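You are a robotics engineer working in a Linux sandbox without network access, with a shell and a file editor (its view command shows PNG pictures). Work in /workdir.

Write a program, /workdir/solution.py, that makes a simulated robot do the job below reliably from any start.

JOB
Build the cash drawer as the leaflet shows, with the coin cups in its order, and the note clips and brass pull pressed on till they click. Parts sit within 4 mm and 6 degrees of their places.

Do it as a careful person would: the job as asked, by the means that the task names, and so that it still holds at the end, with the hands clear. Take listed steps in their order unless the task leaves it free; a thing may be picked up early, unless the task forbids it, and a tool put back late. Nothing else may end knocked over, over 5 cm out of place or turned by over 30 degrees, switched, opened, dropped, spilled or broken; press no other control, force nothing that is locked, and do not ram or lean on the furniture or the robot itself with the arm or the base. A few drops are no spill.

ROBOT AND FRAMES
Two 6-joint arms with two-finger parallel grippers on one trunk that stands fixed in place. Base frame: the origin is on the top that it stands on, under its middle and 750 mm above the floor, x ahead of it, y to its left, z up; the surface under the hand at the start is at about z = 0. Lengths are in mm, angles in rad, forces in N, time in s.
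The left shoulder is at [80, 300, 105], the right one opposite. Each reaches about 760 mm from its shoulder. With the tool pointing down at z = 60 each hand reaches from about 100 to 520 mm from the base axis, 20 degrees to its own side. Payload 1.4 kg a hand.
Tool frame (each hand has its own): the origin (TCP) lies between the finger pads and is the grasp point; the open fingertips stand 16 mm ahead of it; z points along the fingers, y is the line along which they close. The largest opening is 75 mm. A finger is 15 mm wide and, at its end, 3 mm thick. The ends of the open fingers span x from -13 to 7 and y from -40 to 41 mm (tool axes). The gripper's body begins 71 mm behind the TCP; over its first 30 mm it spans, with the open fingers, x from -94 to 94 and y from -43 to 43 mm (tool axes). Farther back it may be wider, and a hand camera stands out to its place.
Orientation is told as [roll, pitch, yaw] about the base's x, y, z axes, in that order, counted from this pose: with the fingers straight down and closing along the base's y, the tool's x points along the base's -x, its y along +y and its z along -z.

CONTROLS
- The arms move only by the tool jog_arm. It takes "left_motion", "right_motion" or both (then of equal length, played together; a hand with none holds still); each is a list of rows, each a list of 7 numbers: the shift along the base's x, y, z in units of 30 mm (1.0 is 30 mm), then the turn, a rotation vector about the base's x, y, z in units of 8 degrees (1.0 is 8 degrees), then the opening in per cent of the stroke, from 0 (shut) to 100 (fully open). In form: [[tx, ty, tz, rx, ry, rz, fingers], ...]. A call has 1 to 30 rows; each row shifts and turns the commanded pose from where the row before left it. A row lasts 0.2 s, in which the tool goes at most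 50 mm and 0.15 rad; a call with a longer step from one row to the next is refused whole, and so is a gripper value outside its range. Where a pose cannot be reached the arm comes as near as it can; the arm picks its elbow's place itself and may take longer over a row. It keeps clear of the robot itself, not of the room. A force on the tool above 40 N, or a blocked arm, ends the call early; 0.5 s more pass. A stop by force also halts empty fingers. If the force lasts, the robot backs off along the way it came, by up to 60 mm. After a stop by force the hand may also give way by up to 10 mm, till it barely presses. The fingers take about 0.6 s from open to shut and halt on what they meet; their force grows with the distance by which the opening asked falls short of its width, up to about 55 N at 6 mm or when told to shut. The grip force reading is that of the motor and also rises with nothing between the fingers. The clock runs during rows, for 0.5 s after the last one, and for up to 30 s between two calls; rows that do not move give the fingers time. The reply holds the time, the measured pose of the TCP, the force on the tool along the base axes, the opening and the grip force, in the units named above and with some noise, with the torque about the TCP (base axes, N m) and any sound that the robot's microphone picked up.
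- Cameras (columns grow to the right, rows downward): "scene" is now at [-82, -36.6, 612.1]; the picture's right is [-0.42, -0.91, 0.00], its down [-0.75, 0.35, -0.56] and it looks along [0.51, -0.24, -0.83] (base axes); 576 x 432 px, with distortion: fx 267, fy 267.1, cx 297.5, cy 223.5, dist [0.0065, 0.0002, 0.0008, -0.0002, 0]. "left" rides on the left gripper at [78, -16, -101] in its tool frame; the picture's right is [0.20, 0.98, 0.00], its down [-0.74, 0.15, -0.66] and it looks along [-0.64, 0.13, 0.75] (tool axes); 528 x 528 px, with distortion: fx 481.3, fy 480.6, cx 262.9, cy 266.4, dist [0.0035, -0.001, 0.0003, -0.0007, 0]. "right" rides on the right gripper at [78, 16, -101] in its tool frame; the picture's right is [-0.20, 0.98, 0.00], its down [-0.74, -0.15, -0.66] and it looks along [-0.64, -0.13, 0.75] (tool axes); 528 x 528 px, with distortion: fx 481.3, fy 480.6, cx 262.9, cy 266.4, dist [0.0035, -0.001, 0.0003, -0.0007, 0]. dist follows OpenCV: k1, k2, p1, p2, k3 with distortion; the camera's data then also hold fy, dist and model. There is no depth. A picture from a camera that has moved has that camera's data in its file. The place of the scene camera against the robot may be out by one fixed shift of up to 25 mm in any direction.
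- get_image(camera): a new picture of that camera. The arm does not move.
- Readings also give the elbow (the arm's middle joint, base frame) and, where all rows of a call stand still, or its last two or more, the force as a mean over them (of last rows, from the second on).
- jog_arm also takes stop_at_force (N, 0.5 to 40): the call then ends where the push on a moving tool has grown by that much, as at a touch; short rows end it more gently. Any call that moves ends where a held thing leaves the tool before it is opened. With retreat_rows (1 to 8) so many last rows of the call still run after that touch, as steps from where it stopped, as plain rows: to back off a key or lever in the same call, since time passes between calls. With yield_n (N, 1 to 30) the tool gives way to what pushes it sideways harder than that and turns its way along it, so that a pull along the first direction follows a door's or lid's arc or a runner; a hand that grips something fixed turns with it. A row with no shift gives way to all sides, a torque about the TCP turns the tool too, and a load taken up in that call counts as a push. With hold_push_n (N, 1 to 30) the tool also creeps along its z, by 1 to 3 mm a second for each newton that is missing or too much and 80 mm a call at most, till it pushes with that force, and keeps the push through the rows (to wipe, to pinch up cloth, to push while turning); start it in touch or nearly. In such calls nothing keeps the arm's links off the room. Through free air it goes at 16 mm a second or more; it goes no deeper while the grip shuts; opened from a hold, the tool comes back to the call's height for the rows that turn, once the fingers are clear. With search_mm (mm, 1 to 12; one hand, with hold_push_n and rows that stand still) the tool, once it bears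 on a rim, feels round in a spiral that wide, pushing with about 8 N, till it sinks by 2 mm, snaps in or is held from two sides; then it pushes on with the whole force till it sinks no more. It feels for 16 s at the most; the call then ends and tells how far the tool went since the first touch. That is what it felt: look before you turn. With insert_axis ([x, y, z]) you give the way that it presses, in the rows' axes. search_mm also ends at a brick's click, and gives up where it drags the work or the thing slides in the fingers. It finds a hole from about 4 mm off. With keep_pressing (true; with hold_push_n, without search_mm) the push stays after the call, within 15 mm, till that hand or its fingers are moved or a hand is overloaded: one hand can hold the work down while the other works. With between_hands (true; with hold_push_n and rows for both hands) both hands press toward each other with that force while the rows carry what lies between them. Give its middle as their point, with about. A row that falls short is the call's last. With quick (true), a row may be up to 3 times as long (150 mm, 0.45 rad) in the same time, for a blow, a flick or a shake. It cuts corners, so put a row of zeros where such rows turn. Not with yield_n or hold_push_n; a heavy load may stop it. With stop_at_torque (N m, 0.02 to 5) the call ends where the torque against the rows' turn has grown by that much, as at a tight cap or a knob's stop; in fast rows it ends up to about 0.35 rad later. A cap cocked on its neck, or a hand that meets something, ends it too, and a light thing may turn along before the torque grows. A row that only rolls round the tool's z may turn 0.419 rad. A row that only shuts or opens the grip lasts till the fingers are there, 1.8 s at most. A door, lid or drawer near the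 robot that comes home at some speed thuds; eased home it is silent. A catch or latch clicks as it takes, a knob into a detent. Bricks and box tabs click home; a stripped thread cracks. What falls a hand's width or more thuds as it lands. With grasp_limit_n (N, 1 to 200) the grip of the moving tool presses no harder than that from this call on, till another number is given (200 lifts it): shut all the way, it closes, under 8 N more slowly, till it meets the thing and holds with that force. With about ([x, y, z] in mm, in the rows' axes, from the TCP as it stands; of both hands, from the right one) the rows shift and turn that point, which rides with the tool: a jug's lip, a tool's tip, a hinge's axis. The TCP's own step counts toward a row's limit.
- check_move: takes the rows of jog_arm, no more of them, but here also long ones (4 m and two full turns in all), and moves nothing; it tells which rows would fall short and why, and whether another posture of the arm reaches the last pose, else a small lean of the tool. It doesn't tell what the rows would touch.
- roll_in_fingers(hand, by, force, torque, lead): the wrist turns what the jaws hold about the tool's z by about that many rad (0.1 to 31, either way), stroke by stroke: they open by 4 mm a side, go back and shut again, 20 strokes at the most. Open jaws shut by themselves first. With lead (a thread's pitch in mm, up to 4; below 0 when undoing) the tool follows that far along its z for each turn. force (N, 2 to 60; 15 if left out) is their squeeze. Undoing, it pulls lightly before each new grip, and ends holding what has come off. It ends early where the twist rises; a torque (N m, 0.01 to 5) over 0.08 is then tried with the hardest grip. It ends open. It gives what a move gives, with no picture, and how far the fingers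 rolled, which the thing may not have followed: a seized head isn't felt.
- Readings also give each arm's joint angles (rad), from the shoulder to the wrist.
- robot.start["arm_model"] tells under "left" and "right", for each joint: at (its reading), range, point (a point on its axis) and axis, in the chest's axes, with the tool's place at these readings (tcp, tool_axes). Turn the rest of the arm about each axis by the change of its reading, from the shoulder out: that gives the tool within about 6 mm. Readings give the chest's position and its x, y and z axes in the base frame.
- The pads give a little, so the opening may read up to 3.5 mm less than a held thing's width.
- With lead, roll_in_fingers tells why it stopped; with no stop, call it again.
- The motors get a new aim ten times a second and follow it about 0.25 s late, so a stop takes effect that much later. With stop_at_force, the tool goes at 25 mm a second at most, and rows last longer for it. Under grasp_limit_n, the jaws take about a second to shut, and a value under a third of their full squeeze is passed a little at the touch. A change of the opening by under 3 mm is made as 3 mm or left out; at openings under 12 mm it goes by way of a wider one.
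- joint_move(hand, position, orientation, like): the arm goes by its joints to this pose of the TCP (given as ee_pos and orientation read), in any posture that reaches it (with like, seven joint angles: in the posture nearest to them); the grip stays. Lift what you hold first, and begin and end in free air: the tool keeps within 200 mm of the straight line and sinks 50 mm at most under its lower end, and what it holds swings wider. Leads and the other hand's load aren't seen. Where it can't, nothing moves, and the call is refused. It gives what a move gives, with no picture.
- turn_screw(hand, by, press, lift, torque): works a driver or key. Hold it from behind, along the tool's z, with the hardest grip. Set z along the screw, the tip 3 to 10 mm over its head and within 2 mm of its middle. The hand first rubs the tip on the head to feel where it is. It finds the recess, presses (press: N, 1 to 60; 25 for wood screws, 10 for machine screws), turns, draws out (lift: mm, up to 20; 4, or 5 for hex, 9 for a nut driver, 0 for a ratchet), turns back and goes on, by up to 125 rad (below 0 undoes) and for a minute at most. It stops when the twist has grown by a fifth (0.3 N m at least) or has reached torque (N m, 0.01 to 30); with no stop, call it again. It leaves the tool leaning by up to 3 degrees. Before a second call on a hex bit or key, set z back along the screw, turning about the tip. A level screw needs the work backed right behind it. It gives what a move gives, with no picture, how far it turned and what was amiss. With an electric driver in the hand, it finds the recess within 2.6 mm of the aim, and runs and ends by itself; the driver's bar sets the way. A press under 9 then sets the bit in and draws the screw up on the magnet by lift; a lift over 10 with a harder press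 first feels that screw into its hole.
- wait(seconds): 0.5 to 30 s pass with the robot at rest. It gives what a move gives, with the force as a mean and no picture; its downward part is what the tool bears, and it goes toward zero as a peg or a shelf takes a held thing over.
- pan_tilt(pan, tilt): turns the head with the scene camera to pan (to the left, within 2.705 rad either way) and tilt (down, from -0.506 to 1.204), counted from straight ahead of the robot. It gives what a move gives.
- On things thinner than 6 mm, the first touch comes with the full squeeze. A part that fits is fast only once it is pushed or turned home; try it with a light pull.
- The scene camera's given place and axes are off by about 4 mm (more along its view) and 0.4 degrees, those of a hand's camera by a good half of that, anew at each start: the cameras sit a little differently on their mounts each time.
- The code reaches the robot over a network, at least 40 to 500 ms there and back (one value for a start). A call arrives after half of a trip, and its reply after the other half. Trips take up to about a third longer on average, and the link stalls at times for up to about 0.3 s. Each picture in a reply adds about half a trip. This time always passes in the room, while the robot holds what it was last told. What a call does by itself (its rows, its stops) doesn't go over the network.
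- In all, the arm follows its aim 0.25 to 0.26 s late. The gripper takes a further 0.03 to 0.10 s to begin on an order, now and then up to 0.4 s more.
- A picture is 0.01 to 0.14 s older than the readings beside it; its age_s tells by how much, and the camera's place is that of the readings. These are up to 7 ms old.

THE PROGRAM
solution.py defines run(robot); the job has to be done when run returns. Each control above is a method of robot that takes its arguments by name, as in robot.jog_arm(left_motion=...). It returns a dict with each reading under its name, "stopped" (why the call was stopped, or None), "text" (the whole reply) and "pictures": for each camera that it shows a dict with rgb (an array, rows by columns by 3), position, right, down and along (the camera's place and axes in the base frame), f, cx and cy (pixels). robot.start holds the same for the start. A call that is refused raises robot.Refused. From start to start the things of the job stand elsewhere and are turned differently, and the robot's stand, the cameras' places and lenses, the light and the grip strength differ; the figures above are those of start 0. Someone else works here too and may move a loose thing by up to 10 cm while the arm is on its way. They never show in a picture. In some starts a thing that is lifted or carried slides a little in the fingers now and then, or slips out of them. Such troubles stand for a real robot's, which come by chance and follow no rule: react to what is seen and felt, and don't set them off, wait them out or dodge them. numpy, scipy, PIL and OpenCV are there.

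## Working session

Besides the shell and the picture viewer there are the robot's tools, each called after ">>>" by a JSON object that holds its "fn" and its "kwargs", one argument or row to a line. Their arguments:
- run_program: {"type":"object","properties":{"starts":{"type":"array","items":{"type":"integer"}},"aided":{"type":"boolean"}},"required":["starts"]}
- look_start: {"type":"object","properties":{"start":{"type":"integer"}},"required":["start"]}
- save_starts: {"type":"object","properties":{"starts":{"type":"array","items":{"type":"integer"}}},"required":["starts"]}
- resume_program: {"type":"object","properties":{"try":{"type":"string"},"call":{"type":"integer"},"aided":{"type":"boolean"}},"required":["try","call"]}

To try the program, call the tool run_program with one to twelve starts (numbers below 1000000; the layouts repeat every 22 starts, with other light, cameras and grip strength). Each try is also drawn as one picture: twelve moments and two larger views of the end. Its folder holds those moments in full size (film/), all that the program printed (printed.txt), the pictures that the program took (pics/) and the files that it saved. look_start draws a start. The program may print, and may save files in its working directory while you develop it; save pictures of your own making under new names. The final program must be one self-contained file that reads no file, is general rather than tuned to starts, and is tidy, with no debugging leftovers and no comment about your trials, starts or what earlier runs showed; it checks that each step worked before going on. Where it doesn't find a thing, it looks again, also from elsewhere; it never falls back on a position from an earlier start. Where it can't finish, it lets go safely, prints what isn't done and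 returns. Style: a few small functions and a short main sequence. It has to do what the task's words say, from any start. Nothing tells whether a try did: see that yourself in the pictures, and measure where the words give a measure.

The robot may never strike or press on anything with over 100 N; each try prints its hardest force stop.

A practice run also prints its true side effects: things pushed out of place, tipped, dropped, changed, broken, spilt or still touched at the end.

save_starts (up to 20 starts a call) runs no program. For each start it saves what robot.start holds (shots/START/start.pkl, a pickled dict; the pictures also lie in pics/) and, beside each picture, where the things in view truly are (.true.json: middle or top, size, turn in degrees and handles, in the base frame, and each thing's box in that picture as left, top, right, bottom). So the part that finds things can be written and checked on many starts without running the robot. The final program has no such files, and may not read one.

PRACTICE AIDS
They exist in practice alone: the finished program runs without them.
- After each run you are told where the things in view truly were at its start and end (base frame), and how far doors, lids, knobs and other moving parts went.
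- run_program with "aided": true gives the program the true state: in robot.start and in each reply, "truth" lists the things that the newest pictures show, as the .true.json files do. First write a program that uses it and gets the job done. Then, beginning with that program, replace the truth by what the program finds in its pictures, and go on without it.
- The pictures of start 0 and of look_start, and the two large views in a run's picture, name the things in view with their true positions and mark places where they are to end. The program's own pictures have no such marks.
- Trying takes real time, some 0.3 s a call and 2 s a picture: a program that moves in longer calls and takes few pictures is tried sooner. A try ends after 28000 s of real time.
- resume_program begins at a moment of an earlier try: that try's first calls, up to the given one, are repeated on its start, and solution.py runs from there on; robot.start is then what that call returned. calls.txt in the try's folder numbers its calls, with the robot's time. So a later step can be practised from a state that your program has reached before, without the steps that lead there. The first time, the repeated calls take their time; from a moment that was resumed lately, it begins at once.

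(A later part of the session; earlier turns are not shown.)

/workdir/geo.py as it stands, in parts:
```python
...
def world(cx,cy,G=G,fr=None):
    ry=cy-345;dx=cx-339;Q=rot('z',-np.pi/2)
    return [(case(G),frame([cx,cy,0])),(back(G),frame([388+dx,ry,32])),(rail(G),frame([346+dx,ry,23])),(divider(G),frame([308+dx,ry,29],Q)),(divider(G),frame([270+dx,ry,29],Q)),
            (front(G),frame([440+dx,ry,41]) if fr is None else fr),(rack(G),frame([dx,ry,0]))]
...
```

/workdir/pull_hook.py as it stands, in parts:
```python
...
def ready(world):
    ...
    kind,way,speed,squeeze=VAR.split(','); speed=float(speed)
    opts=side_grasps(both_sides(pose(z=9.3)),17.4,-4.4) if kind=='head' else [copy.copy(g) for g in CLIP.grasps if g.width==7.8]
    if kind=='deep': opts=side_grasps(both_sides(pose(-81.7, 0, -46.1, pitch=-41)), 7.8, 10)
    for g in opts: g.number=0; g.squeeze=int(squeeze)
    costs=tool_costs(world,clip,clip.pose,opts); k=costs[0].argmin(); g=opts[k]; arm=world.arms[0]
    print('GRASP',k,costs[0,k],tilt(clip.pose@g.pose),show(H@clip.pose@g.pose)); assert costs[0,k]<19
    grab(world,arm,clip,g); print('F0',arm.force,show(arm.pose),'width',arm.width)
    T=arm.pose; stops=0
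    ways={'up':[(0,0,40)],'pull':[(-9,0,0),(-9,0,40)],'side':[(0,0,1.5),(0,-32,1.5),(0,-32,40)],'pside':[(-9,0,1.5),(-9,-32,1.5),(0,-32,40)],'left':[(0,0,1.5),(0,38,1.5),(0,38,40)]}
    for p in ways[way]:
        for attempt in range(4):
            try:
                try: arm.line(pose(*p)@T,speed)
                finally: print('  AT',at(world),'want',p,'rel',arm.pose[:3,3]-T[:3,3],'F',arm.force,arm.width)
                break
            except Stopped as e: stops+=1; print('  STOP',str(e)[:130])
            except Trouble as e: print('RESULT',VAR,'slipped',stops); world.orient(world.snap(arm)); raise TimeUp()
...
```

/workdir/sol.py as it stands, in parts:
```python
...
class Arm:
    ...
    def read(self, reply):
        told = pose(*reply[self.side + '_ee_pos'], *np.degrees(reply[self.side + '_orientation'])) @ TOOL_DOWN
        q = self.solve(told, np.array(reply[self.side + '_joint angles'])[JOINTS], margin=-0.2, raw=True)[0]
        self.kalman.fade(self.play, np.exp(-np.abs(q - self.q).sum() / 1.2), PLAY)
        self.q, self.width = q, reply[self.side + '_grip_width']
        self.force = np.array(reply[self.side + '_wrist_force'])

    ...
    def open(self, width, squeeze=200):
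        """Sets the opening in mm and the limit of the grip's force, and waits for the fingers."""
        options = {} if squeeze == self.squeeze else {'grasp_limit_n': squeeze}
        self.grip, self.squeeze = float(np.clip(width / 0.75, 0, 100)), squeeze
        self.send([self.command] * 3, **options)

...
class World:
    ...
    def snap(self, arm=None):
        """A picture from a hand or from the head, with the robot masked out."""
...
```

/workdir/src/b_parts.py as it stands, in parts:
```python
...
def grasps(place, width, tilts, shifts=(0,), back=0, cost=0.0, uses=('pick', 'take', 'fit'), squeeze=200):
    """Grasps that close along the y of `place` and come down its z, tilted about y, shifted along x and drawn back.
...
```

```bash
cd /workdir; for d in runs/056_*; do echo "== $d"; sed -n '/^CLIP/,$p' $d/log.txt | grep -vE "^  fit|stops so far: ., the hardest at [0-9]* N$|^   over|^TIME|^END|^Not fit|FOLLOW" | cut -c1-150; done
```

```text
== runs/056_start266
CLIP roll,pull,6,200 (-25.5 -129.6 12.7 | -90.03 -0.00 -40.30) [ -36.92 -110.39   12.7  -117.67 -111.92   12.73]
GRASP 4 0.22397382953415154 0.0262836013927303 (-117.7 -111.9 21.2 | -179.98 -0.02 -179.30)
 hold [45] width 6.7 (0.3 -0.4 -1.2 | 0.17 -0.08 0.00)
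F0 [-1.5  2.   4.6] (303.3 36.0 22.3 | -179.76 0.06 -179.18) width 6.7
  AT [46] want (-9, 0, 0) rel [-1.89 -1.66  0.96] F [ 7.  -3.2  1.7] 6.7
   [47] stops so far: 1, the hardest at 99 N / stopped in row 5 (left hand): the force on the tool passed its limit at 99 N (the readings are from aft
  AT [47] want (-9, 0, 40) rel [12.25 -6.75 25.72] F [ 0.   0.  -3.5] 0.0
  STOP the left arm was stopped: stopped in row 5 (left hand): the force on the tool passed its limit at 99 N (the readings are from afte
  AT [48] want (-9, 0, 40) rel [-4.36 -1.41 51.03] F [ 0.9  0.4 -3.3] 0.0
RESULT roll,pull,6,200 slipped 1
== runs/056_start288
CLIP roll,side,3,200 (-25.3 -129.4 12.7 | -90.02 -0.01 -40.43) [ -36.64 -110.15   12.7  -117.4  -111.49   12.7 ]
GRASP 4 0.24384687335922675 0.02162589279425696 (-117.4 -111.5 21.2 | -179.98 -0.00 -179.43)
 hold [53] width 6.6 (-1.8 -2.0 -1.0 | 0.23 -0.24 -0.19)
F0 [0.4 0.1 0.2] (301.0 36.4 22.6 | -179.71 -0.07 -179.44) width 6.6
  AT [54] want (0, 0, 1.5) rel [-0.36 -0.32  2.82] F [-3.1  2.2 -2.4] 6.6
   [55] stops so far: 1, the hardest at 40 N / stopped in row 15 (left hand): the force on the tool passed its limit at 40 N (the readings are from af
  AT [55] want (0, -32, 1.5) rel [ -2.89 -20.69   6.4 ] F [ 2.5 -1.9  2.6] 6.8
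  STOP the left arm was stopped: stopped in row 15 (left hand): the force on the tool passed its limit at 40 N (the readings are from aft
  AT [56] want (0, -32, 1.5) rel [ -0.51 -23.72   1.77] F [-4.8  8.5  1.4] 6.8
  AT [57] want (0, -32, 40) rel [ -2.34 -24.65  32.08] F [-1.   2.6 -3.1] 6.8
   in hand [58] (-3.3 0.1 3.7 | -0.85 -3.59 3.70) off (11.7 248.3 -16.5 | -86.37 -0.16 -43.51) 
RESULT roll,side,3,200 held 1 (-3.3 0.1 3.7 | -0.85 -3.59 3.70) low 27
== runs/056_start310
CLIP roll,up,2,200 (-25.6 -129.7 12.7 | -90.09 -0.04 -40.36) [ -36.96 -110.51   12.65 -117.72 -111.95   12.7 ]
GRASP 4 0.2580425673407702 0.10083500713984696 (-117.7 -111.9 21.2 | -179.90 -0.03 -179.36)
 hold [48] width 6.6 (-0.4 -0.4 -1.2 | 0.50 -0.38 0.10)
F0 [-0.9  0.   3.6] (301.8 35.8 22.5 | -179.41 0.18 -179.62) width 6.6
   [49] stopped in row 12 (left hand): the held thing left the tool; the commanded pose is now the measured one
  AT [49] want (0, 0, 40) rel [ 1.17  1.11 18.58] F [ 1.8  0.  -0.7] 0.0
  STOP the left arm was stopped: stopped in row 12 (left hand): the held thing left the tool; the commanded pose is now the measured one
  AT [50] want (0, 0, 40) rel [ 0.01  0.52 38.43] F [ 0.7  0.8 -3.8] 0.0
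RESULT roll,up,2,200 slipped 1
== runs/056_start332
CLIP head,up,6,200 (-25.5 -129.7 12.7 | -90.12 0.16 -40.30) [ -36.86 -110.49   12.72 -117.62 -112.01   13.  ]
GRASP 0 2.153281341050353 29.83996719688035 (-28.5 -114.9 33.3 | -179.86 29.84 139.77)
Stopped: the hand does not get to it
== runs/056_start354
CLIP roll,pull,6,200 (-25.6 -129.9 12.7 | -90.07 -0.01 -40.43) [ -36.97 -110.65   12.7  -117.73 -112.     12.75]
GRASP 4 0.20822593558992158 0.07259606570054715 (-117.7 -112.0 21.3 | -179.94 -0.04 -179.43)
 hold [50] width 6.5 (-0.2 0.3 0.3 | -0.04 0.17 0.03)
F0 [-5.   5.7 -0.1] (298.2 36.3 21.1 | 180.00 -0.39 -179.77) width 6.5
  AT [51] want (-9, 0, 0) rel [-1.34 -1.54  0.93] F [ 7.  -3.4  1.7] 6.5
   [52] heard: thud / stopped in row 6 (left hand): the held thing left the tool; the commanded pose is now the measured one
  AT [52] want (-9, 0, 40) rel [-6.97 -1.37 18.74] F [-0.2 -0.5 -0.9] 0.0
  STOP the left arm was stopped: stopped in row 6 (left hand): the held thing left the tool; the commanded pose is now the measured one
  AT [53] want (-9, 0, 40) rel [-8.96  1.65 38.2 ] F [ 0.3 -0.6 -2.6] 0.0
RESULT roll,pull,6,200 slipped 1
== runs/056_start376
CLIP roll,side,3,200 (-25.5 -129.6 12.6 | -90.17 0.14 -40.40) [ -36.86 -110.41   12.67 -117.62 -111.8    12.97]
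GRASP 4 0.044597653190616086 0.21858694057859512 (-117.6 -111.8 21.5 | -179.96 -0.21 -179.40)
 hold [45] width 6.6 (0.5 0.3 0.7 | -0.10 0.04 0.11)
F0 [ 1.2 -0.7  4. ] (296.7 36.7 20.9 | 179.98 -0.38 -179.61) width 6.6
  AT [46] want (0, 0, 1.5) rel [0.7  0.2  1.89] F [-2.1  2.2 -0.8] 6.6
   [47] heard: thud / stopped in row 4 (left hand): the held thing left the tool; the commanded pose is now the measured one
  AT [47] want (0, -32, 1.5) rel [19.61 -7.36  8.26] F [-0.9  0.5 -0.5] 6.4
  STOP the left arm was stopped: stopped in row 4 (left hand): the held thing left the tool; the commanded pose is now the measured one
  AT [48] want (0, -32, 1.5) rel [  3.78 -32.78   4.66] F [-1.3  4.1  1. ] 2.9
RESULT roll,side,3,200 slipped 1
== runs/056_start398
CLIP roll,up,2,200 (-25.5 -129.4 12.7 | -89.99 -0.01 -40.54) [ -36.78 -110.1    12.74 -117.54 -111.29   12.72]
GRASP 4 0.2241956482049639 0.014971751017062966 (-117.5 -111.3 21.2 | 180.00 0.01 -179.54)
 hold [49] width 6.8 (-0.0 0.3 -0.8 | 0.14 -0.34 0.18)
F0 [-2.7  1.5  3.6] (297.4 37.4 22.5 | -179.83 0.04 179.93) width 6.8
   [50] heard: thud / stopped in row 11 (left hand): the held thing left the tool; the commanded pose is now the measured one
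  AT [50] want (0, 0, 40) rel [ 9.   -4.46 29.24] F [0.1 1.1 1.7] 0.0
  STOP the left arm was stopped: stopped in row 11 (left hand): the held thing left the tool; the commanded pose is now the measured one
  AT [51] want (0, 0, 40) rel [ 0.55 -0.   42.22] F [-5.3  5.7 -1.8] 0.0
RESULT roll,up,2,200 slipped 1
== runs/056_start420
CLIP head,up,6,200 (-25.8 -129.5 12.9 | -90.06 -0.04 -40.37) [ -37.13 -110.29   12.84 -117.88 -111.72   12.86]
GRASP 0 2.0598314587926643 30.037375328297482 (-28.8 -114.7 33.5 | -179.94 30.04 139.67)
Stopped: the hand does not get to it
```

```bash
cd /workdir
python - <<'E'
s=open('pull_hook.py').read()
s=s.replace("'pside':[(-9,0,1.5),(-9,-32,1.5),(0,-32,40)]","'pside':[(-10,0,0),(-10,-12,0),(-10,-24,0),(-10,-34,0),(-5,-34,40)],'pleft':[(-10,0,0),(-10,15,0),(-10,30,0),(-10,45,0),(-5,45,40)]")
s=s.replace("                break\n","                v=world.snap(arm); cv2.imwrite('s%d.jpg'%v.n,v.rgb[::-1,::-1,::-1]); break\n")
open('pull_hook.py','w').write(s)
E
cp pull_hook.py hook.py; echo "roll,pside,3,35 roll,pside,3,35 roll,pleft,3,35" > variants.txt
```

```text
(no output)
```

>>> {"fn": "run_program", "kwargs": {
  "starts": [266,288,310,332,354,376]
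}}

```text
start 266: the program ran to its end; ended at 184 s after 62 calls; force stops 1, the hardest at 40 N; side effects: none; picture: runs/057_start266/film.png
truly, at the start (base frame, mm): notched cross rail middle [296.0, -510.0, 23.0], turned -90.0 degrees; drawer divider middle [220.0, -510.0, 29.0], turned -90.0 degrees; drawer divider middle [258.0, -510.0, 29.0], turned -90.0 degrees; grooved back board middle [338.0, -510.0, 32.0], turned -90.0 degrees; oak drawer front middle [390.0, -510.0, 41.0], turned -90.0 degrees; coin cup middle [114.0, 41.0, 27.0], turned 51.0 degrees; coin cup middle [181.0, 185.0, 27.0], turned 17.0 degrees; coin cup middle [-13.0, 106.0, 27.0], turned -19.0 degrees; coin cup middle [69.0, -122.0, 27.0], turned -69.0 degrees; coin cup middle [282.0, 151.0, 27.0], turned -31.0 degrees; coin cup middle [240.0, 68.0, 27.0], turned -87.0 degrees; note clip middle [376.0, 200.0, 34.0], turned -90.0 degrees; note clip middle [376.0, 150.0, 34.0], turned -90.0 degrees; note clip middle [349.0, 34.0, 13.0], turned 72.0 degrees; brass edge pull middle [287.0, 258.0, 9.0], turned 177.0 degrees; yellow plug middle [290.0, 330.0, 7.0], turned -93.0 degrees
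truly, at the end (base frame, mm): notched cross rail middle [296.0, -510.0, 23.0], turned -90.0 degrees; drawer divider middle [220.0, -510.0, 29.0], turned -90.0 degrees; drawer divider middle [258.0, -510.0, 29.0], turned -90.0 degrees; grooved back board middle [338.0, -510.0, 32.0], turned -90.0 degrees; oak drawer front middle [390.0, -510.0, 41.0], turned -90.0 degrees; coin cup middle [114.0, 41.0, 27.0], turned 51.0 degrees; coin cup middle [181.0, 185.0, 27.0], turned 17.0 degrees; coin cup middle [-13.0, 106.0, 27.0], turned -19.0 degrees; coin cup middle [69.0, -122.0, 27.0], turned -69.0 degrees; coin cup middle [282.0, 151.0, 27.0], turned -31.0 degrees; coin cup middle [240.0, 68.0, 27.0], turned -87.0 degrees; note clip middle [376.0, 200.0, 34.0], turned -90.0 degrees; note clip middle [376.0, 150.0, 34.0], turned -90.0 degrees; note clip middle [364.0, 43.0, 22.0], turned -52.0 degrees; brass edge pull middle [287.0, 258.0, 9.0], turned 177.0 degrees; cash drawer case middle [289.0, -165.0, 30.0], turned -90.0 degrees
TIME UP
END t=184 calls=62 real=256 cpu=65 mem=240

start 288: the program ran to its end; ended at 175 s after 62 calls; force stops 1, the hardest at 209 N; side effects: till clip2 is still touched; picture: runs/057_start288/film.png
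truly, at the start (base frame, mm): notched cross rail middle [296.0, -510.0, 23.0], turned -90.0 degrees; drawer divider middle [220.0, -510.0, 29.0], turned -90.0 degrees; drawer divider middle [258.0, -510.0, 29.0], turned -90.0 degrees; grooved back board middle [338.0, -510.0, 32.0], turned -90.0 degrees; oak drawer front middle [390.0, -510.0, 41.0], turned -90.0 degrees; coin cup middle [114.0, 41.0, 27.0], turned 51.0 degrees; coin cup middle [181.0, 185.0, 27.0], turned 17.0 degrees; coin cup middle [-13.0, 106.0, 27.0], turned -19.0 degrees; coin cup middle [69.0, -122.0, 27.0], turned -69.0 degrees; coin cup middle [282.0, 151.0, 27.0], turned -31.0 degrees; coin cup middle [240.0, 68.0, 27.0], turned -87.0 degrees; note clip middle [376.0, 200.0, 34.0], turned -90.0 degrees; note clip middle [376.0, 150.0, 34.0], turned -90.0 degrees; note clip middle [349.0, 34.0, 13.0], turned 72.0 degrees; brass edge pull middle [287.0, 258.0, 9.0], turned 177.0 degrees; yellow plug middle [290.0, 330.0, 7.0], turned -93.0 degrees
truly, at the end (base frame, mm): notched cross rail middle [296.0, -510.0, 23.0], turned -90.0 degrees; drawer divider middle [220.0, -510.0, 29.0], turned -90.0 degrees; drawer divider middle [258.0, -510.0, 29.0], turned -90.0 degrees; grooved back board middle [338.0, -510.0, 32.0], turned -90.0 degrees; oak drawer front middle [390.0, -510.0, 41.0], turned -90.0 degrees; coin cup middle [114.0, 41.0, 27.0], turned 51.0 degrees; coin cup middle [181.0, 185.0, 27.0], turned 17.0 degrees; coin cup middle [-13.0, 106.0, 27.0], turned -19.0 degrees; coin cup middle [69.0, -122.0, 27.0], turned -69.0 degrees; coin cup middle [282.0, 151.0, 27.0], turned -31.0 degrees; coin cup middle [240.0, 68.0, 27.0], turned -87.0 degrees; note clip middle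 [376.0, 200.0, 34.0], turned -90.0 degrees; note clip middle [376.0, 150.0, 34.0], turned -90.0 degrees; note clip middle [350.0, 3.0, 44.0], turned 14.0 degrees; brass edge pull middle [287.0, 258.0, 9.0], turned 177.0 degrees; cash drawer case middle [289.0, -165.0, 30.0], turned -90.0 degrees
TIME UP
END t=175 calls=62 real=257 cpu=63 mem=242

start 310: the program ran to its end; ended at 148 s after 56 calls; force stops 1, the hardest at 40 N; side effects: none; picture: runs/057_start310/film.png
truly, at the start (base frame, mm): notched cross rail middle [296.0, -510.0, 23.0], turned -90.0 degrees; drawer divider middle [220.0, -510.0, 29.0], turned -90.0 degrees; drawer divider middle [258.0, -510.0, 29.0], turned -90.0 degrees; grooved back board middle [338.0, -510.0, 32.0], turned -90.0 degrees; oak drawer front middle [390.0, -510.0, 41.0], turned -90.0 degrees; coin cup middle [114.0, 41.0, 27.0], turned 51.0 degrees; coin cup middle [181.0, 185.0, 27.0], turned 17.0 degrees; coin cup middle [-13.0, 106.0, 27.0], turned -19.0 degrees; coin cup middle [69.0, -122.0, 27.0], turned -69.0 degrees; coin cup middle [282.0, 151.0, 27.0], turned -31.0 degrees; coin cup middle [240.0, 68.0, 27.0], turned -87.0 degrees; note clip middle [376.0, 200.0, 34.0], turned -90.0 degrees; note clip middle [376.0, 150.0, 34.0], turned -90.0 degrees; note clip middle [349.0, 34.0, 13.0], turned 72.0 degrees; brass edge pull middle [287.0, 258.0, 9.0], turned 177.0 degrees; yellow plug middle [290.0, 330.0, 7.0], turned -93.0 degrees
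truly, at the end (base frame, mm): notched cross rail middle [296.0, -510.0, 23.0], turned -90.0 degrees; drawer divider middle [220.0, -510.0, 29.0], turned -90.0 degrees; drawer divider middle [258.0, -510.0, 29.0], turned -90.0 degrees; grooved back board middle [338.0, -510.0, 32.0], turned -90.0 degrees; oak drawer front middle [390.0, -510.0, 41.0], turned -90.0 degrees; coin cup middle [108.0, 35.0, 27.0], turned 46.0 degrees; coin cup middle [181.0, 185.0, 27.0], turned 17.0 degrees; coin cup middle [-13.0, 106.0, 27.0], turned -19.0 degrees; coin cup middle [69.0, -122.0, 27.0], turned -69.0 degrees; coin cup middle [282.0, 151.0, 27.0], turned -31.0 degrees; coin cup middle [132.0, 91.0, 27.0], turned -55.0 degrees; note clip middle [376.0, 200.0, 34.0], turned -90.0 degrees; note clip middle [376.0, 150.0, 34.0], turned -90.0 degrees; note clip middle [372.0, 76.0, 13.0], turned 51.0 degrees; brass edge pull middle [287.0, 258.0, 9.0], turned 177.0 degrees; cash drawer case middle [289.0, -165.0, 30.0], turned -90.0 degrees
TIME UP
END t=147 calls=56 real=217 cpu=50 mem=240

start 332: the program ran to its end; ended at 138 s after 55 calls; force stops 2, the hardest at 40 N; side effects: none; picture: runs/057_start332/film.png
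truly, at the start (base frame, mm): notched cross rail middle [296.0, -510.0, 23.0], turned -90.0 degrees; drawer divider middle [220.0, -510.0, 29.0], turned -90.0 degrees; drawer divider middle [258.0, -510.0, 29.0], turned -90.0 degrees; grooved back board middle [338.0, -510.0, 32.0], turned -90.0 degrees; oak drawer front middle [390.0, -510.0, 41.0], turned -90.0 degrees; coin cup middle [114.0, 41.0, 27.0], turned 51.0 degrees; coin cup middle [181.0, 185.0, 27.0], turned 17.0 degrees; coin cup middle [-13.0, 106.0, 27.0], turned -19.0 degrees; coin cup middle [69.0, -122.0, 27.0], turned -69.0 degrees; coin cup middle [282.0, 151.0, 27.0], turned -31.0 degrees; coin cup middle [240.0, 68.0, 27.0], turned -87.0 degrees; note clip middle [376.0, 200.0, 34.0], turned -90.0 degrees; note clip middle [376.0, 150.0, 34.0], turned -90.0 degrees; note clip middle [349.0, 34.0, 13.0], turned 72.0 degrees; brass edge pull middle [287.0, 258.0, 9.0], turned 177.0 degrees; yellow plug middle [290.0, 330.0, 7.0], turned -93.0 degrees
truly, at the end (base frame, mm): notched cross rail middle [296.0, -510.0, 23.0], turned -90.0 degrees; drawer divider middle [220.0, -510.0, 29.0], turned -90.0 degrees; drawer divider middle [258.0, -510.0, 29.0], turned -90.0 degrees; grooved back board middle [338.0, -510.0, 32.0], turned -90.0 degrees; oak drawer front middle [390.0, -510.0, 41.0], turned -90.0 degrees; coin cup middle [114.0, 41.0, 27.0], turned 51.0 degrees; coin cup middle [181.0, 185.0, 27.0], turned 17.0 degrees; coin cup middle [-13.0, 106.0, 27.0], turned -19.0 degrees; coin cup middle [69.0, -122.0, 27.0], turned -69.0 degrees; coin cup middle [282.0, 151.0, 27.0], turned -31.0 degrees; coin cup middle [240.0, 68.0, 27.0], turned -87.0 degrees; note clip middle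 [376.0, 200.0, 34.0], turned -90.0 degrees; note clip middle [376.0, 150.0, 34.0], turned -90.0 degrees; brass edge pull middle [287.0, 258.0, 9.0], turned 177.0 degrees; cash drawer case middle [289.0, -165.0, 30.0], turned -90.0 degrees; wire brush middle [560.0, 60.0, 120.0], turned -90.0 degrees
TIME UP
END t=138 calls=55 real=204 cpu=42 mem=239

start 354: the program ran to its end; ended at 138 s after 57 calls; force stops 1, the hardest at 40 N; side effects: till clip2 is still touched; picture: runs/057_start354/film.png
truly, at the start (base frame, mm): notched cross rail middle [296.0, -510.0, 23.0], turned -90.0 degrees; drawer divider middle [220.0, -510.0, 29.0], turned -90.0 degrees; drawer divider middle [258.0, -510.0, 29.0], turned -90.0 degrees; grooved back board middle [338.0, -510.0, 32.0], turned -90.0 degrees; oak drawer front middle [390.0, -510.0, 41.0], turned -90.0 degrees; coin cup middle [114.0, 41.0, 27.0], turned 51.0 degrees; coin cup middle [181.0, 185.0, 27.0], turned 17.0 degrees; coin cup middle [-13.0, 106.0, 27.0], turned -19.0 degrees; coin cup middle [69.0, -122.0, 27.0], turned -69.0 degrees; coin cup middle [282.0, 151.0, 27.0], turned -31.0 degrees; coin cup middle [240.0, 68.0, 27.0], turned -87.0 degrees; note clip middle [376.0, 200.0, 34.0], turned -90.0 degrees; note clip middle [376.0, 150.0, 34.0], turned -90.0 degrees; note clip middle [349.0, 34.0, 13.0], turned 72.0 degrees; brass edge pull middle [287.0, 258.0, 9.0], turned 177.0 degrees; yellow plug middle [290.0, 330.0, 7.0], turned -93.0 degrees
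truly, at the end (base frame, mm): notched cross rail middle [296.0, -510.0, 23.0], turned -90.0 degrees; drawer divider middle [220.0, -510.0, 29.0], turned -90.0 degrees; drawer divider middle [258.0, -510.0, 29.0], turned -90.0 degrees; grooved back board middle [338.0, -510.0, 32.0], turned -90.0 degrees; oak drawer front middle [390.0, -510.0, 41.0], turned -90.0 degrees; coin cup middle [114.0, 41.0, 27.0], turned 51.0 degrees; coin cup middle [181.0, 185.0, 27.0], turned 17.0 degrees; coin cup middle [-13.0, 106.0, 27.0], turned -19.0 degrees; coin cup middle [69.0, -122.0, 27.0], turned -69.0 degrees; coin cup middle [261.0, 193.0, 27.0], turned -32.0 degrees; coin cup middle [240.0, 68.0, 27.0], turned -87.0 degrees; note clip middle [376.0, 200.0, 34.0], turned -90.0 degrees; note clip middle [376.0, 150.0, 34.0], turned -90.0 degrees; note clip middle [351.0, 3.0, 60.0], turned -11.0 degrees; brass edge pull middle [287.0, 258.0, 9.0], turned 177.0 degrees; cash drawer case middle [288.0, -166.0, 30.0], turned -90.0 degrees
TIME UP
END t=138 calls=57 real=215 cpu=43 mem=240

start 376: the program ran to its end; ended at 150 s after 55 calls; force stops 0; side effects: till clip2 is still touched; picture: runs/057_start376/film.png
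truly, at the start (base frame, mm): notched cross rail middle [296.0, -510.0, 23.0], turned -90.0 degrees; drawer divider middle [220.0, -510.0, 29.0], turned -90.0 degrees; drawer divider middle [258.0, -510.0, 29.0], turned -90.0 degrees; grooved back board middle [338.0, -510.0, 32.0], turned -90.0 degrees; oak drawer front middle [390.0, -510.0, 41.0], turned -90.0 degrees; coin cup middle [114.0, 41.0, 27.0], turned 51.0 degrees; coin cup middle [181.0, 185.0, 27.0], turned 17.0 degrees; coin cup middle [-13.0, 106.0, 27.0], turned -19.0 degrees; coin cup middle [69.0, -122.0, 27.0], turned -69.0 degrees; coin cup middle [282.0, 151.0, 27.0], turned -31.0 degrees; coin cup middle [240.0, 68.0, 27.0], turned -87.0 degrees; note clip middle [376.0, 200.0, 34.0], turned -90.0 degrees; note clip middle [376.0, 150.0, 34.0], turned -90.0 degrees; note clip middle [349.0, 34.0, 13.0], turned 72.0 degrees; brass edge pull middle [287.0, 258.0, 9.0], turned 177.0 degrees; yellow plug middle [290.0, 330.0, 7.0], turned -93.0 degrees
truly, at the end (base frame, mm): notched cross rail middle [296.0, -510.0, 23.0], turned -90.0 degrees; drawer divider middle [220.0, -510.0, 29.0], turned -90.0 degrees; drawer divider middle [258.0, -510.0, 29.0], turned -90.0 degrees; grooved back board middle [338.0, -510.0, 32.0], turned -90.0 degrees; oak drawer front middle [390.0, -510.0, 41.0], turned -90.0 degrees; coin cup middle [114.0, 41.0, 27.0], turned 51.0 degrees; coin cup middle [181.0, 185.0, 27.0], turned 17.0 degrees; coin cup middle [-13.0, 106.0, 27.0], turned -19.0 degrees; coin cup middle [69.0, -122.0, 27.0], turned -69.0 degrees; coin cup middle [282.0, 151.0, 27.0], turned -31.0 degrees; coin cup middle [240.0, 68.0, 27.0], turned -87.0 degrees; note clip middle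 [376.0, 200.0, 34.0], turned -90.0 degrees; note clip middle [376.0, 150.0, 34.0], turned -90.0 degrees; note clip middle [357.0, 78.0, 53.0], turned -132.0 degrees; brass edge pull middle [287.0, 258.0, 9.0], turned 177.0 degrees; yellow lead middle [211.0, 293.0, 3.0]
TIME UP
END t=149 calls=55 real=222 cpu=43 mem=240
```

```bash
cd /workdir; for d in runs/057_*; do echo "== $d"; sed -n '/^CLIP/,$p' $d/log.txt | grep -vE "^  fit|stops so far: ., the hardest at [0-9]* N$|^   over|^TIME|^END|^Not fit|FOLLOW|^GRASP|  STOP" | cut -c1-120; done
```

```text
== runs/057_start266
CLIP roll,pside,3,35 (-25.5 -129.7 12.7 | -90.04 -0.02 -40.37) [ -36.82 -110.5    12.73 -117.58 -111.93   12.74]
 hold [52] width 6.7 (0.2 0.7 0.6 | -0.16 -0.13 0.10)
F0 [ 1.4 -0.8  3.5] (302.9 35.6 20.6 | 179.92 0.01 -179.38) width 6.7
  AT [53] want (-10, 0, 0) rel [-1.97 -1.08  0.79] F [ 7.7 -3.   0.6] 6.7
  AT [55] want (-10, -12, 0) rel [ -2.75 -11.95   1.25] F [-2.9  7.2  0.1] 6.7
  AT [57] want (-10, -24, 0) rel [ -2.46 -22.05   1.18] F [-0.7  5.  -0.6] 6.7
   [59] stops so far: 1, the hardest at 40 N / stopped in row 5 (left hand): the force on the tool passed its limit at 4
  AT [59] want (-10, -34, 0) rel [ -6.05 -24.1   -1.19] F [ 2.  -0.5  0.5] 8.4
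   [60] stops so far: 1, the hardest at 40 N / stopped in row 6 (left hand): the held thing left the tool; the commanded
  AT [60] want (-10, -34, 0) rel [-13.32 -32.07  -0.99] F [-0.3 -0.1  0.4] 0.3
  AT [61] want (-10, -34, 0) rel [ -8.82 -35.57   2.34] F [-1.4  0.5 -0.2] 0.3
RESULT roll,pside,3,35 slipped 2
== runs/057_start288
CLIP roll,pside,3,35 (-25.9 -130.1 12.6 | -90.11 -0.15 -40.19) [ -37.27 -110.87   12.56 -118.02 -112.56   12.51]
 hold [50] width 6.8 (0.2 -0.4 1.4 | -0.03 0.06 0.17)
F0 [-0.2  0.1  3.4] (296.6 37.3 20.2 | -179.89 -0.44 -179.89) width 6.8
  AT [51] want (-10, 0, 0) rel [-2.32 -1.77  0.62] F [ 7.3 -2.9  0.7] 6.8
  AT [53] want (-10, -12, 0) rel [ -3.18 -11.81   0.49] F [-1.5  7.  -2.4] 6.8
  AT [55] want (-10, -24, 0) rel [ -5.24 -23.97   2.78] F [-2.   5.5  0.9] 6.8
   [57] stops so far: 1, the hardest at 209 N / stopped in row 1 (left hand): the force on the tool passed its limit at 
  AT [57] want (-10, -34, 0) rel [  0.4  -31.14   2.75] F [ 4.6 -3.3  4.3] 6.8
  AT [58] want (-10, -34, 0) rel [ -7.1  -33.07   2.28] F [-1.9  5.3  0.8] 6.8
  AT [60] want (-5, -34, 40) rel [ -5.69 -32.05  33.78] F [-3.3  3.4 -2.1] 6.8
   in hand [62] (-4.3 -0.0 -2.2 | 1.04 -2.72 -0.90) off (7.7 244.8 -9.3 | -89.66 -2.37 -40.38) 
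RESULT roll,pside,3,35 held 1 (-4.3 -0.0 -2.2 | 1.04 -2.72 -0.90) low 34
== runs/057_start310
CLIP roll,pleft,3,35 (-25.4 -129.3 12.7 | -90.00 0.03 -40.32) [ -36.78 -110.03   12.71 -117.53 -111.54   12.73]
 hold [47] width 6.7 (0.2 -0.3 0.8 | 0.01 0.03 0.00)
F0 [-0.3 -0.5  4.2] (301.6 36.3 20.8 | 179.97 -0.26 -179.30) width 6.7
  AT [48] want (-10, 0, 0) rel [-2.1  -1.4   0.84] F [ 7.2 -4.   1.3] 6.7
  AT [50] want (-10, 15, 0) rel [-1.42  5.47  0.9 ] F [ 5.4 -6.4  0.2] 6.7
  AT [52] want (-10, 30, 0) rel [-1.41 23.76  0.7 ] F [ 4.6 -5.8  0.6] 6.7
   [54] stops so far: 1, the hardest at 40 N / stopped in row 9 (left hand): the force on the tool passed its limit at 4
  AT [54] want (-10, 45, 0) rel [-35.07  43.58   2.3 ] F [ -3.2  -0.9 -10.7] 0.0
  AT [55] want (-10, 45, 0) rel [11.18 33.81  0.28] F [ 3.3 -3.8  0.7] 0.0
RESULT roll,pleft,3,35 slipped 1
== runs/057_start332
CLIP roll,pside,3,35 (-25.4 -129.6 12.7 | -90.08 0.08 -40.30) [ -36.77 -110.42   12.71 -117.53 -111.96   12.86]
 hold [45] width 6.8 (-0.1 0.3 0.8 | 0.04 -0.02 -0.05)
F0 [-0.7 -0.2  3.1] (301.8 36.3 20.7 | -179.93 -0.14 -179.16) width 6.8
  AT [46] want (-10, 0, 0) rel [-1.48 -1.82  1.  ] F [ 7.5 -3.6  1.3] 6.8
  AT [48] want (-10, -12, 0) rel [ -2.33 -11.04   0.79] F [-2.7  5.9 -1.5] 6.7
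  AT [50] want (-10, -24, 0) rel [ -2.12 -21.94   0.86] F [-2.2  5.9 -0.1] 6.7
   [52] stops so far: 1, the hardest at 40 N / stopped in row 10 (left hand): the force on the tool passed its limit at 
  AT [52] want (-10, -34, 0) rel [ -6.93 -24.32  -3.16] F [-1.2  0.5 -0.4] 5.3
   [53] stops so far: 2, the hardest at 40 N / stopped in row 6 (left hand): the force on the tool passed its limit at 4
  AT [53] want (-10, -34, 0) rel [-29.97 -23.94  -3.  ] F [-3.4  2.1  0.1] 0.0
  AT [54] want (-10, -34, 0) rel [  4.76 -36.59   1.11] F [-3.1  3.4  0.1] 0.0
RESULT roll,pside,3,35 slipped 2
== runs/057_start354
CLIP roll,pside,3,35 (-25.6 -129.6 12.7 | -90.08 0.07 -40.38) [ -36.94 -110.41   12.69 -117.69 -111.83   12.85]
 hold [45] width 6.8 (-0.8 -0.2 -0.4 | 0.10 -0.42 -0.22)
F0 [ 1.7 -0.7  4.6] (300.2 34.8 21.8 | -179.89 0.21 -179.49) width 6.8
  AT [46] want (-10, 0, 0) rel [-1.59 -1.38  0.94] F [ 6.7 -2.3  2.2] 6.8
  AT [48] want (-10, -12, 0) rel [ -2.13 -11.11   1.92] F [-1.5  5.6 -0.4] 6.8
  AT [50] want (-10, -24, 0) rel [ -2.11 -22.72   1.76] F [-1.9  7.2 -1. ] 6.8
   [52] stops so far: 1, the hardest at 40 N / stopped in row 3 (left hand): the force on the tool passed its limit at 4
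  AT [52] want (-10, -34, 0) rel [ -6.52 -23.04  -2.53] F [ 2.9 -4.4 -0.7] 6.8
  AT [53] want (-10, -34, 0) rel [ -9.97 -27.78   2.38] F [-3.9  6.9 -2. ] 6.8
  AT [55] want (-5, -34, 40) rel [ -5.32 -30.98  40.68] F [-3.5  4.  -2.9] 6.8
   in hand [57] (0.2 0.6 3.7 | -3.72 -12.10 -0.81) off (4.4 250.7 7.8 | -79.08 -6.60 -39.34) 
RESULT roll,pside,3,35 held 1 (0.2 0.6 3.7 | -3.72 -12.10 -0.81) low 36
== runs/057_start376
CLIP roll,pleft,3,35 (-25.5 -129.7 12.7 | -90.15 0.10 -40.43) [ -36.8  -110.44   12.68 -117.56 -111.79   12.92]
 hold [44] width 6.7 (1.0 -0.2 0.5 | -0.06 0.26 -0.41)
F0 [ 1.4 -1.   4.6] (297.4 35.9 21.0 | -179.97 -0.57 -178.98) width 6.7
  AT [45] want (-10, 0, 0) rel [-1.99 -1.06  1.07] F [ 7.1 -2.9  2.3] 6.7
  AT [47] want (-10, 15, 0) rel [-0.98  5.58  0.82] F [ 5.4 -5.3  1.1] 6.7
  AT [49] want (-10, 30, 0) rel [-1.45 25.06  0.86] F [ 3.8 -3.6  0.2] 6.7
  AT [51] want (-10, 45, 0) rel [-12.22  42.7    1.56] F [ 3.5 -4.2  0.7] 6.4
  AT [53] want (-5, 45, 40) rel [-6.82 46.32 38.35] F [-0.6 -1.  -3.8] 6.4
RESULT roll,pleft,3,35 unseen 0
```

```bash
cd /workdir; ls; wc -l src/*.py; cat build.py; cat solution.py | head
```

```text
__pycache__
ba.py
bfit.py
build.py
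data.py
dev.py
ex.py
fake.py
geo.py
hook.py
kin.py
lag.py
lg.sh
mfit.py
mont.py
old
ortho.py
ov.py
pics
pull_hook.py
runs
rv.py
shots
sol.py
solution.py
src
start0
sub.py
t1.py
t10.py
t2.py
t3.py
t4.py
t5.py
t6.py
t7.py
t8.py
t9.py
tmp
variants.txt
vis.py
why.py
wire_hook.py
x1.py
x2.py
x3.py
x4.py
x5.py
x6.py
x7.py
x8.py
x9.py
y1.py
y2.py
y3.py
y4.py
   145 src/a_geometry.py
   189 src/b_parts.py
   308 src/c_arm.py
   254 src/d_vision.py
   205 src/e_world.py
   440 src/f_finding.py
   247 src/g_planning.py
   280 src/h_handling.py
   114 src/i_main.py
  2182 total
import glob,sys
src=''.join(open(f).read() for f in sorted(glob.glob('/workdir/src/*.py')))
open('/workdir/sol.py','w').write(src)
if len(sys.argv)>1: open('/workdir/solution.py','w').write(src)
import sys; sys.path.insert(0,'/workdir')
from dev import main as run
```

```bash
cd /workdir; diff -r src old/src_055 && echo same; cat src/i_main.py
```

```text
same


# ---------------------------------------------------------------- the job

def calibrate(world, arm):
    """Learns an arm's errors from pictures of the fixed things, taken from several sides."""
    marks = [(world.case, [x, y, 30]) for x in (70, -70) for y in (130, -130)]
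    marks += [(world.rack, [0, 60, 30]), (world.rack, [-30, -60, 30]), (world.holder, [-30, -50, 30])]
    points = sorted((apply(body.pose, [point])[0] for body, point in marks), key=lambda point: norm(point - arm.points[0] - [220, 0, 0]))
    eyes, good, bad = [], 0, 0
    for point in points[:3] * 6:
        try:
            view = world.look([arm], point, 260 if good else 310, world.bodies, eyes, 18 if good > 1 else 29)
        except Trouble:
            continue
        eyes.append(arm.camera.pose[:3, 3])
        good, bad = (good + 1, 0) if world.orient(view) else (good, bad + 1)
        if good == 5:
            return
        if bad == 2:
            arm.forget()
            good = bad = 0
    raise Trouble(f'the {arm.side} arm could not be calibrated')


def get_ready(world):
    """Finds the station, calibrates the arms and finds every part."""
    for arm in world.arms:
        arm.line(pose(-60, 0, 110) @ arm.pose, 30, free=True)
    find_station(world)
    for arm in world.arms[::-1]:
        calibrate(world, arm)
    for part in world.boards + [world.pull] + world.clips[::-1]:
        with suppress(Trouble):
            part.sure = confirm(world, part)
    for part in world.parts:
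        if not part.sure:
            with suppress(Trouble):
                find(world, part)


def keep_track(world):
    """Looks over the table, and finds again whatever someone has moved."""
    view = world.look_from_above()
    for part in [part for part in world.parts if part.known and has_moved(world, view, part)]:
        part.fitted = False
        locate(world, part)


def carry(world, part, aside=False):
    """Takes a part one leg further: into the drawer, or to a spot on the table."""
    if not part.sure:
        locate(world, part)
    try:
        leg = next_leg(world, part, aside)
    except Trouble:
        find(world, part)
        leg = next_leg(world, part, aside)
    part.sure = False
    pick(world, part, leg)
    for wanted in leg.passes:
        pass_over(world, part.parent, wanted)
    if leg.place is None:
        fit_in(world, part.parent)
    else:
        set_down(world, part.parent, leg.place)


def advance(world, part):
    """Does the next thing that the part needs."""
    if not part.sure:
        locate(world, part)
    elif not is_seated(world, part) or part.kind.clicks and not part.clicked:
        keep_track(world)
        others = in_the_way(world, part) or hemming_in(world, part)
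        carry(world, others[0] if others else part, aside=bool(others))
    else:
        part.put(part.goal, spread([1, 1.5, 0.2, 0.2, 0.2, 1.5] if part.kind is CUP else [0.4, 0.6, 0.2, 0.1, 0.1, 0.1]), world.case)
        part.fitted = True


def install(world, parts):
    """Fits parts one after the other, and starts over with one whenever something goes wrong."""
    while not all(part.fitted for part in parts):
        if parts is world.clips and all(clip.sure for clip in parts):
            share_out_holes(world)
        part = next(part for part in parts if not part.fitted)
        part.patience -= 1
        if part.patience < 0:
            raise Trouble(f'the {part.name} cannot be fitted')
        try:
            advance(world, part)
        except Exception as trouble:
            print(f'{part.name}: {trouble}')
            part.patience -= 8 * isinstance(trouble, Lost)
            recover(world, part)


def run(robot):
    world = World(robot)
    try:
        get_ready(world)
        install(world, world.boards)
        read_leaflet(world)
        for parts in world.cups, world.clips, [world.pull]:
            install(world, parts)
        keep_track(world)
        install(world, world.parts)
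    except Trouble as trouble:
        print('Stopped:', trouble)
    with suppress(Trouble):
        world.park()
    missing = [part.name for part in world.parts if not part.fitted]
    print('Not fitted: ' + ', '.join(missing) if missing else 'The cash drawer is built.')
```

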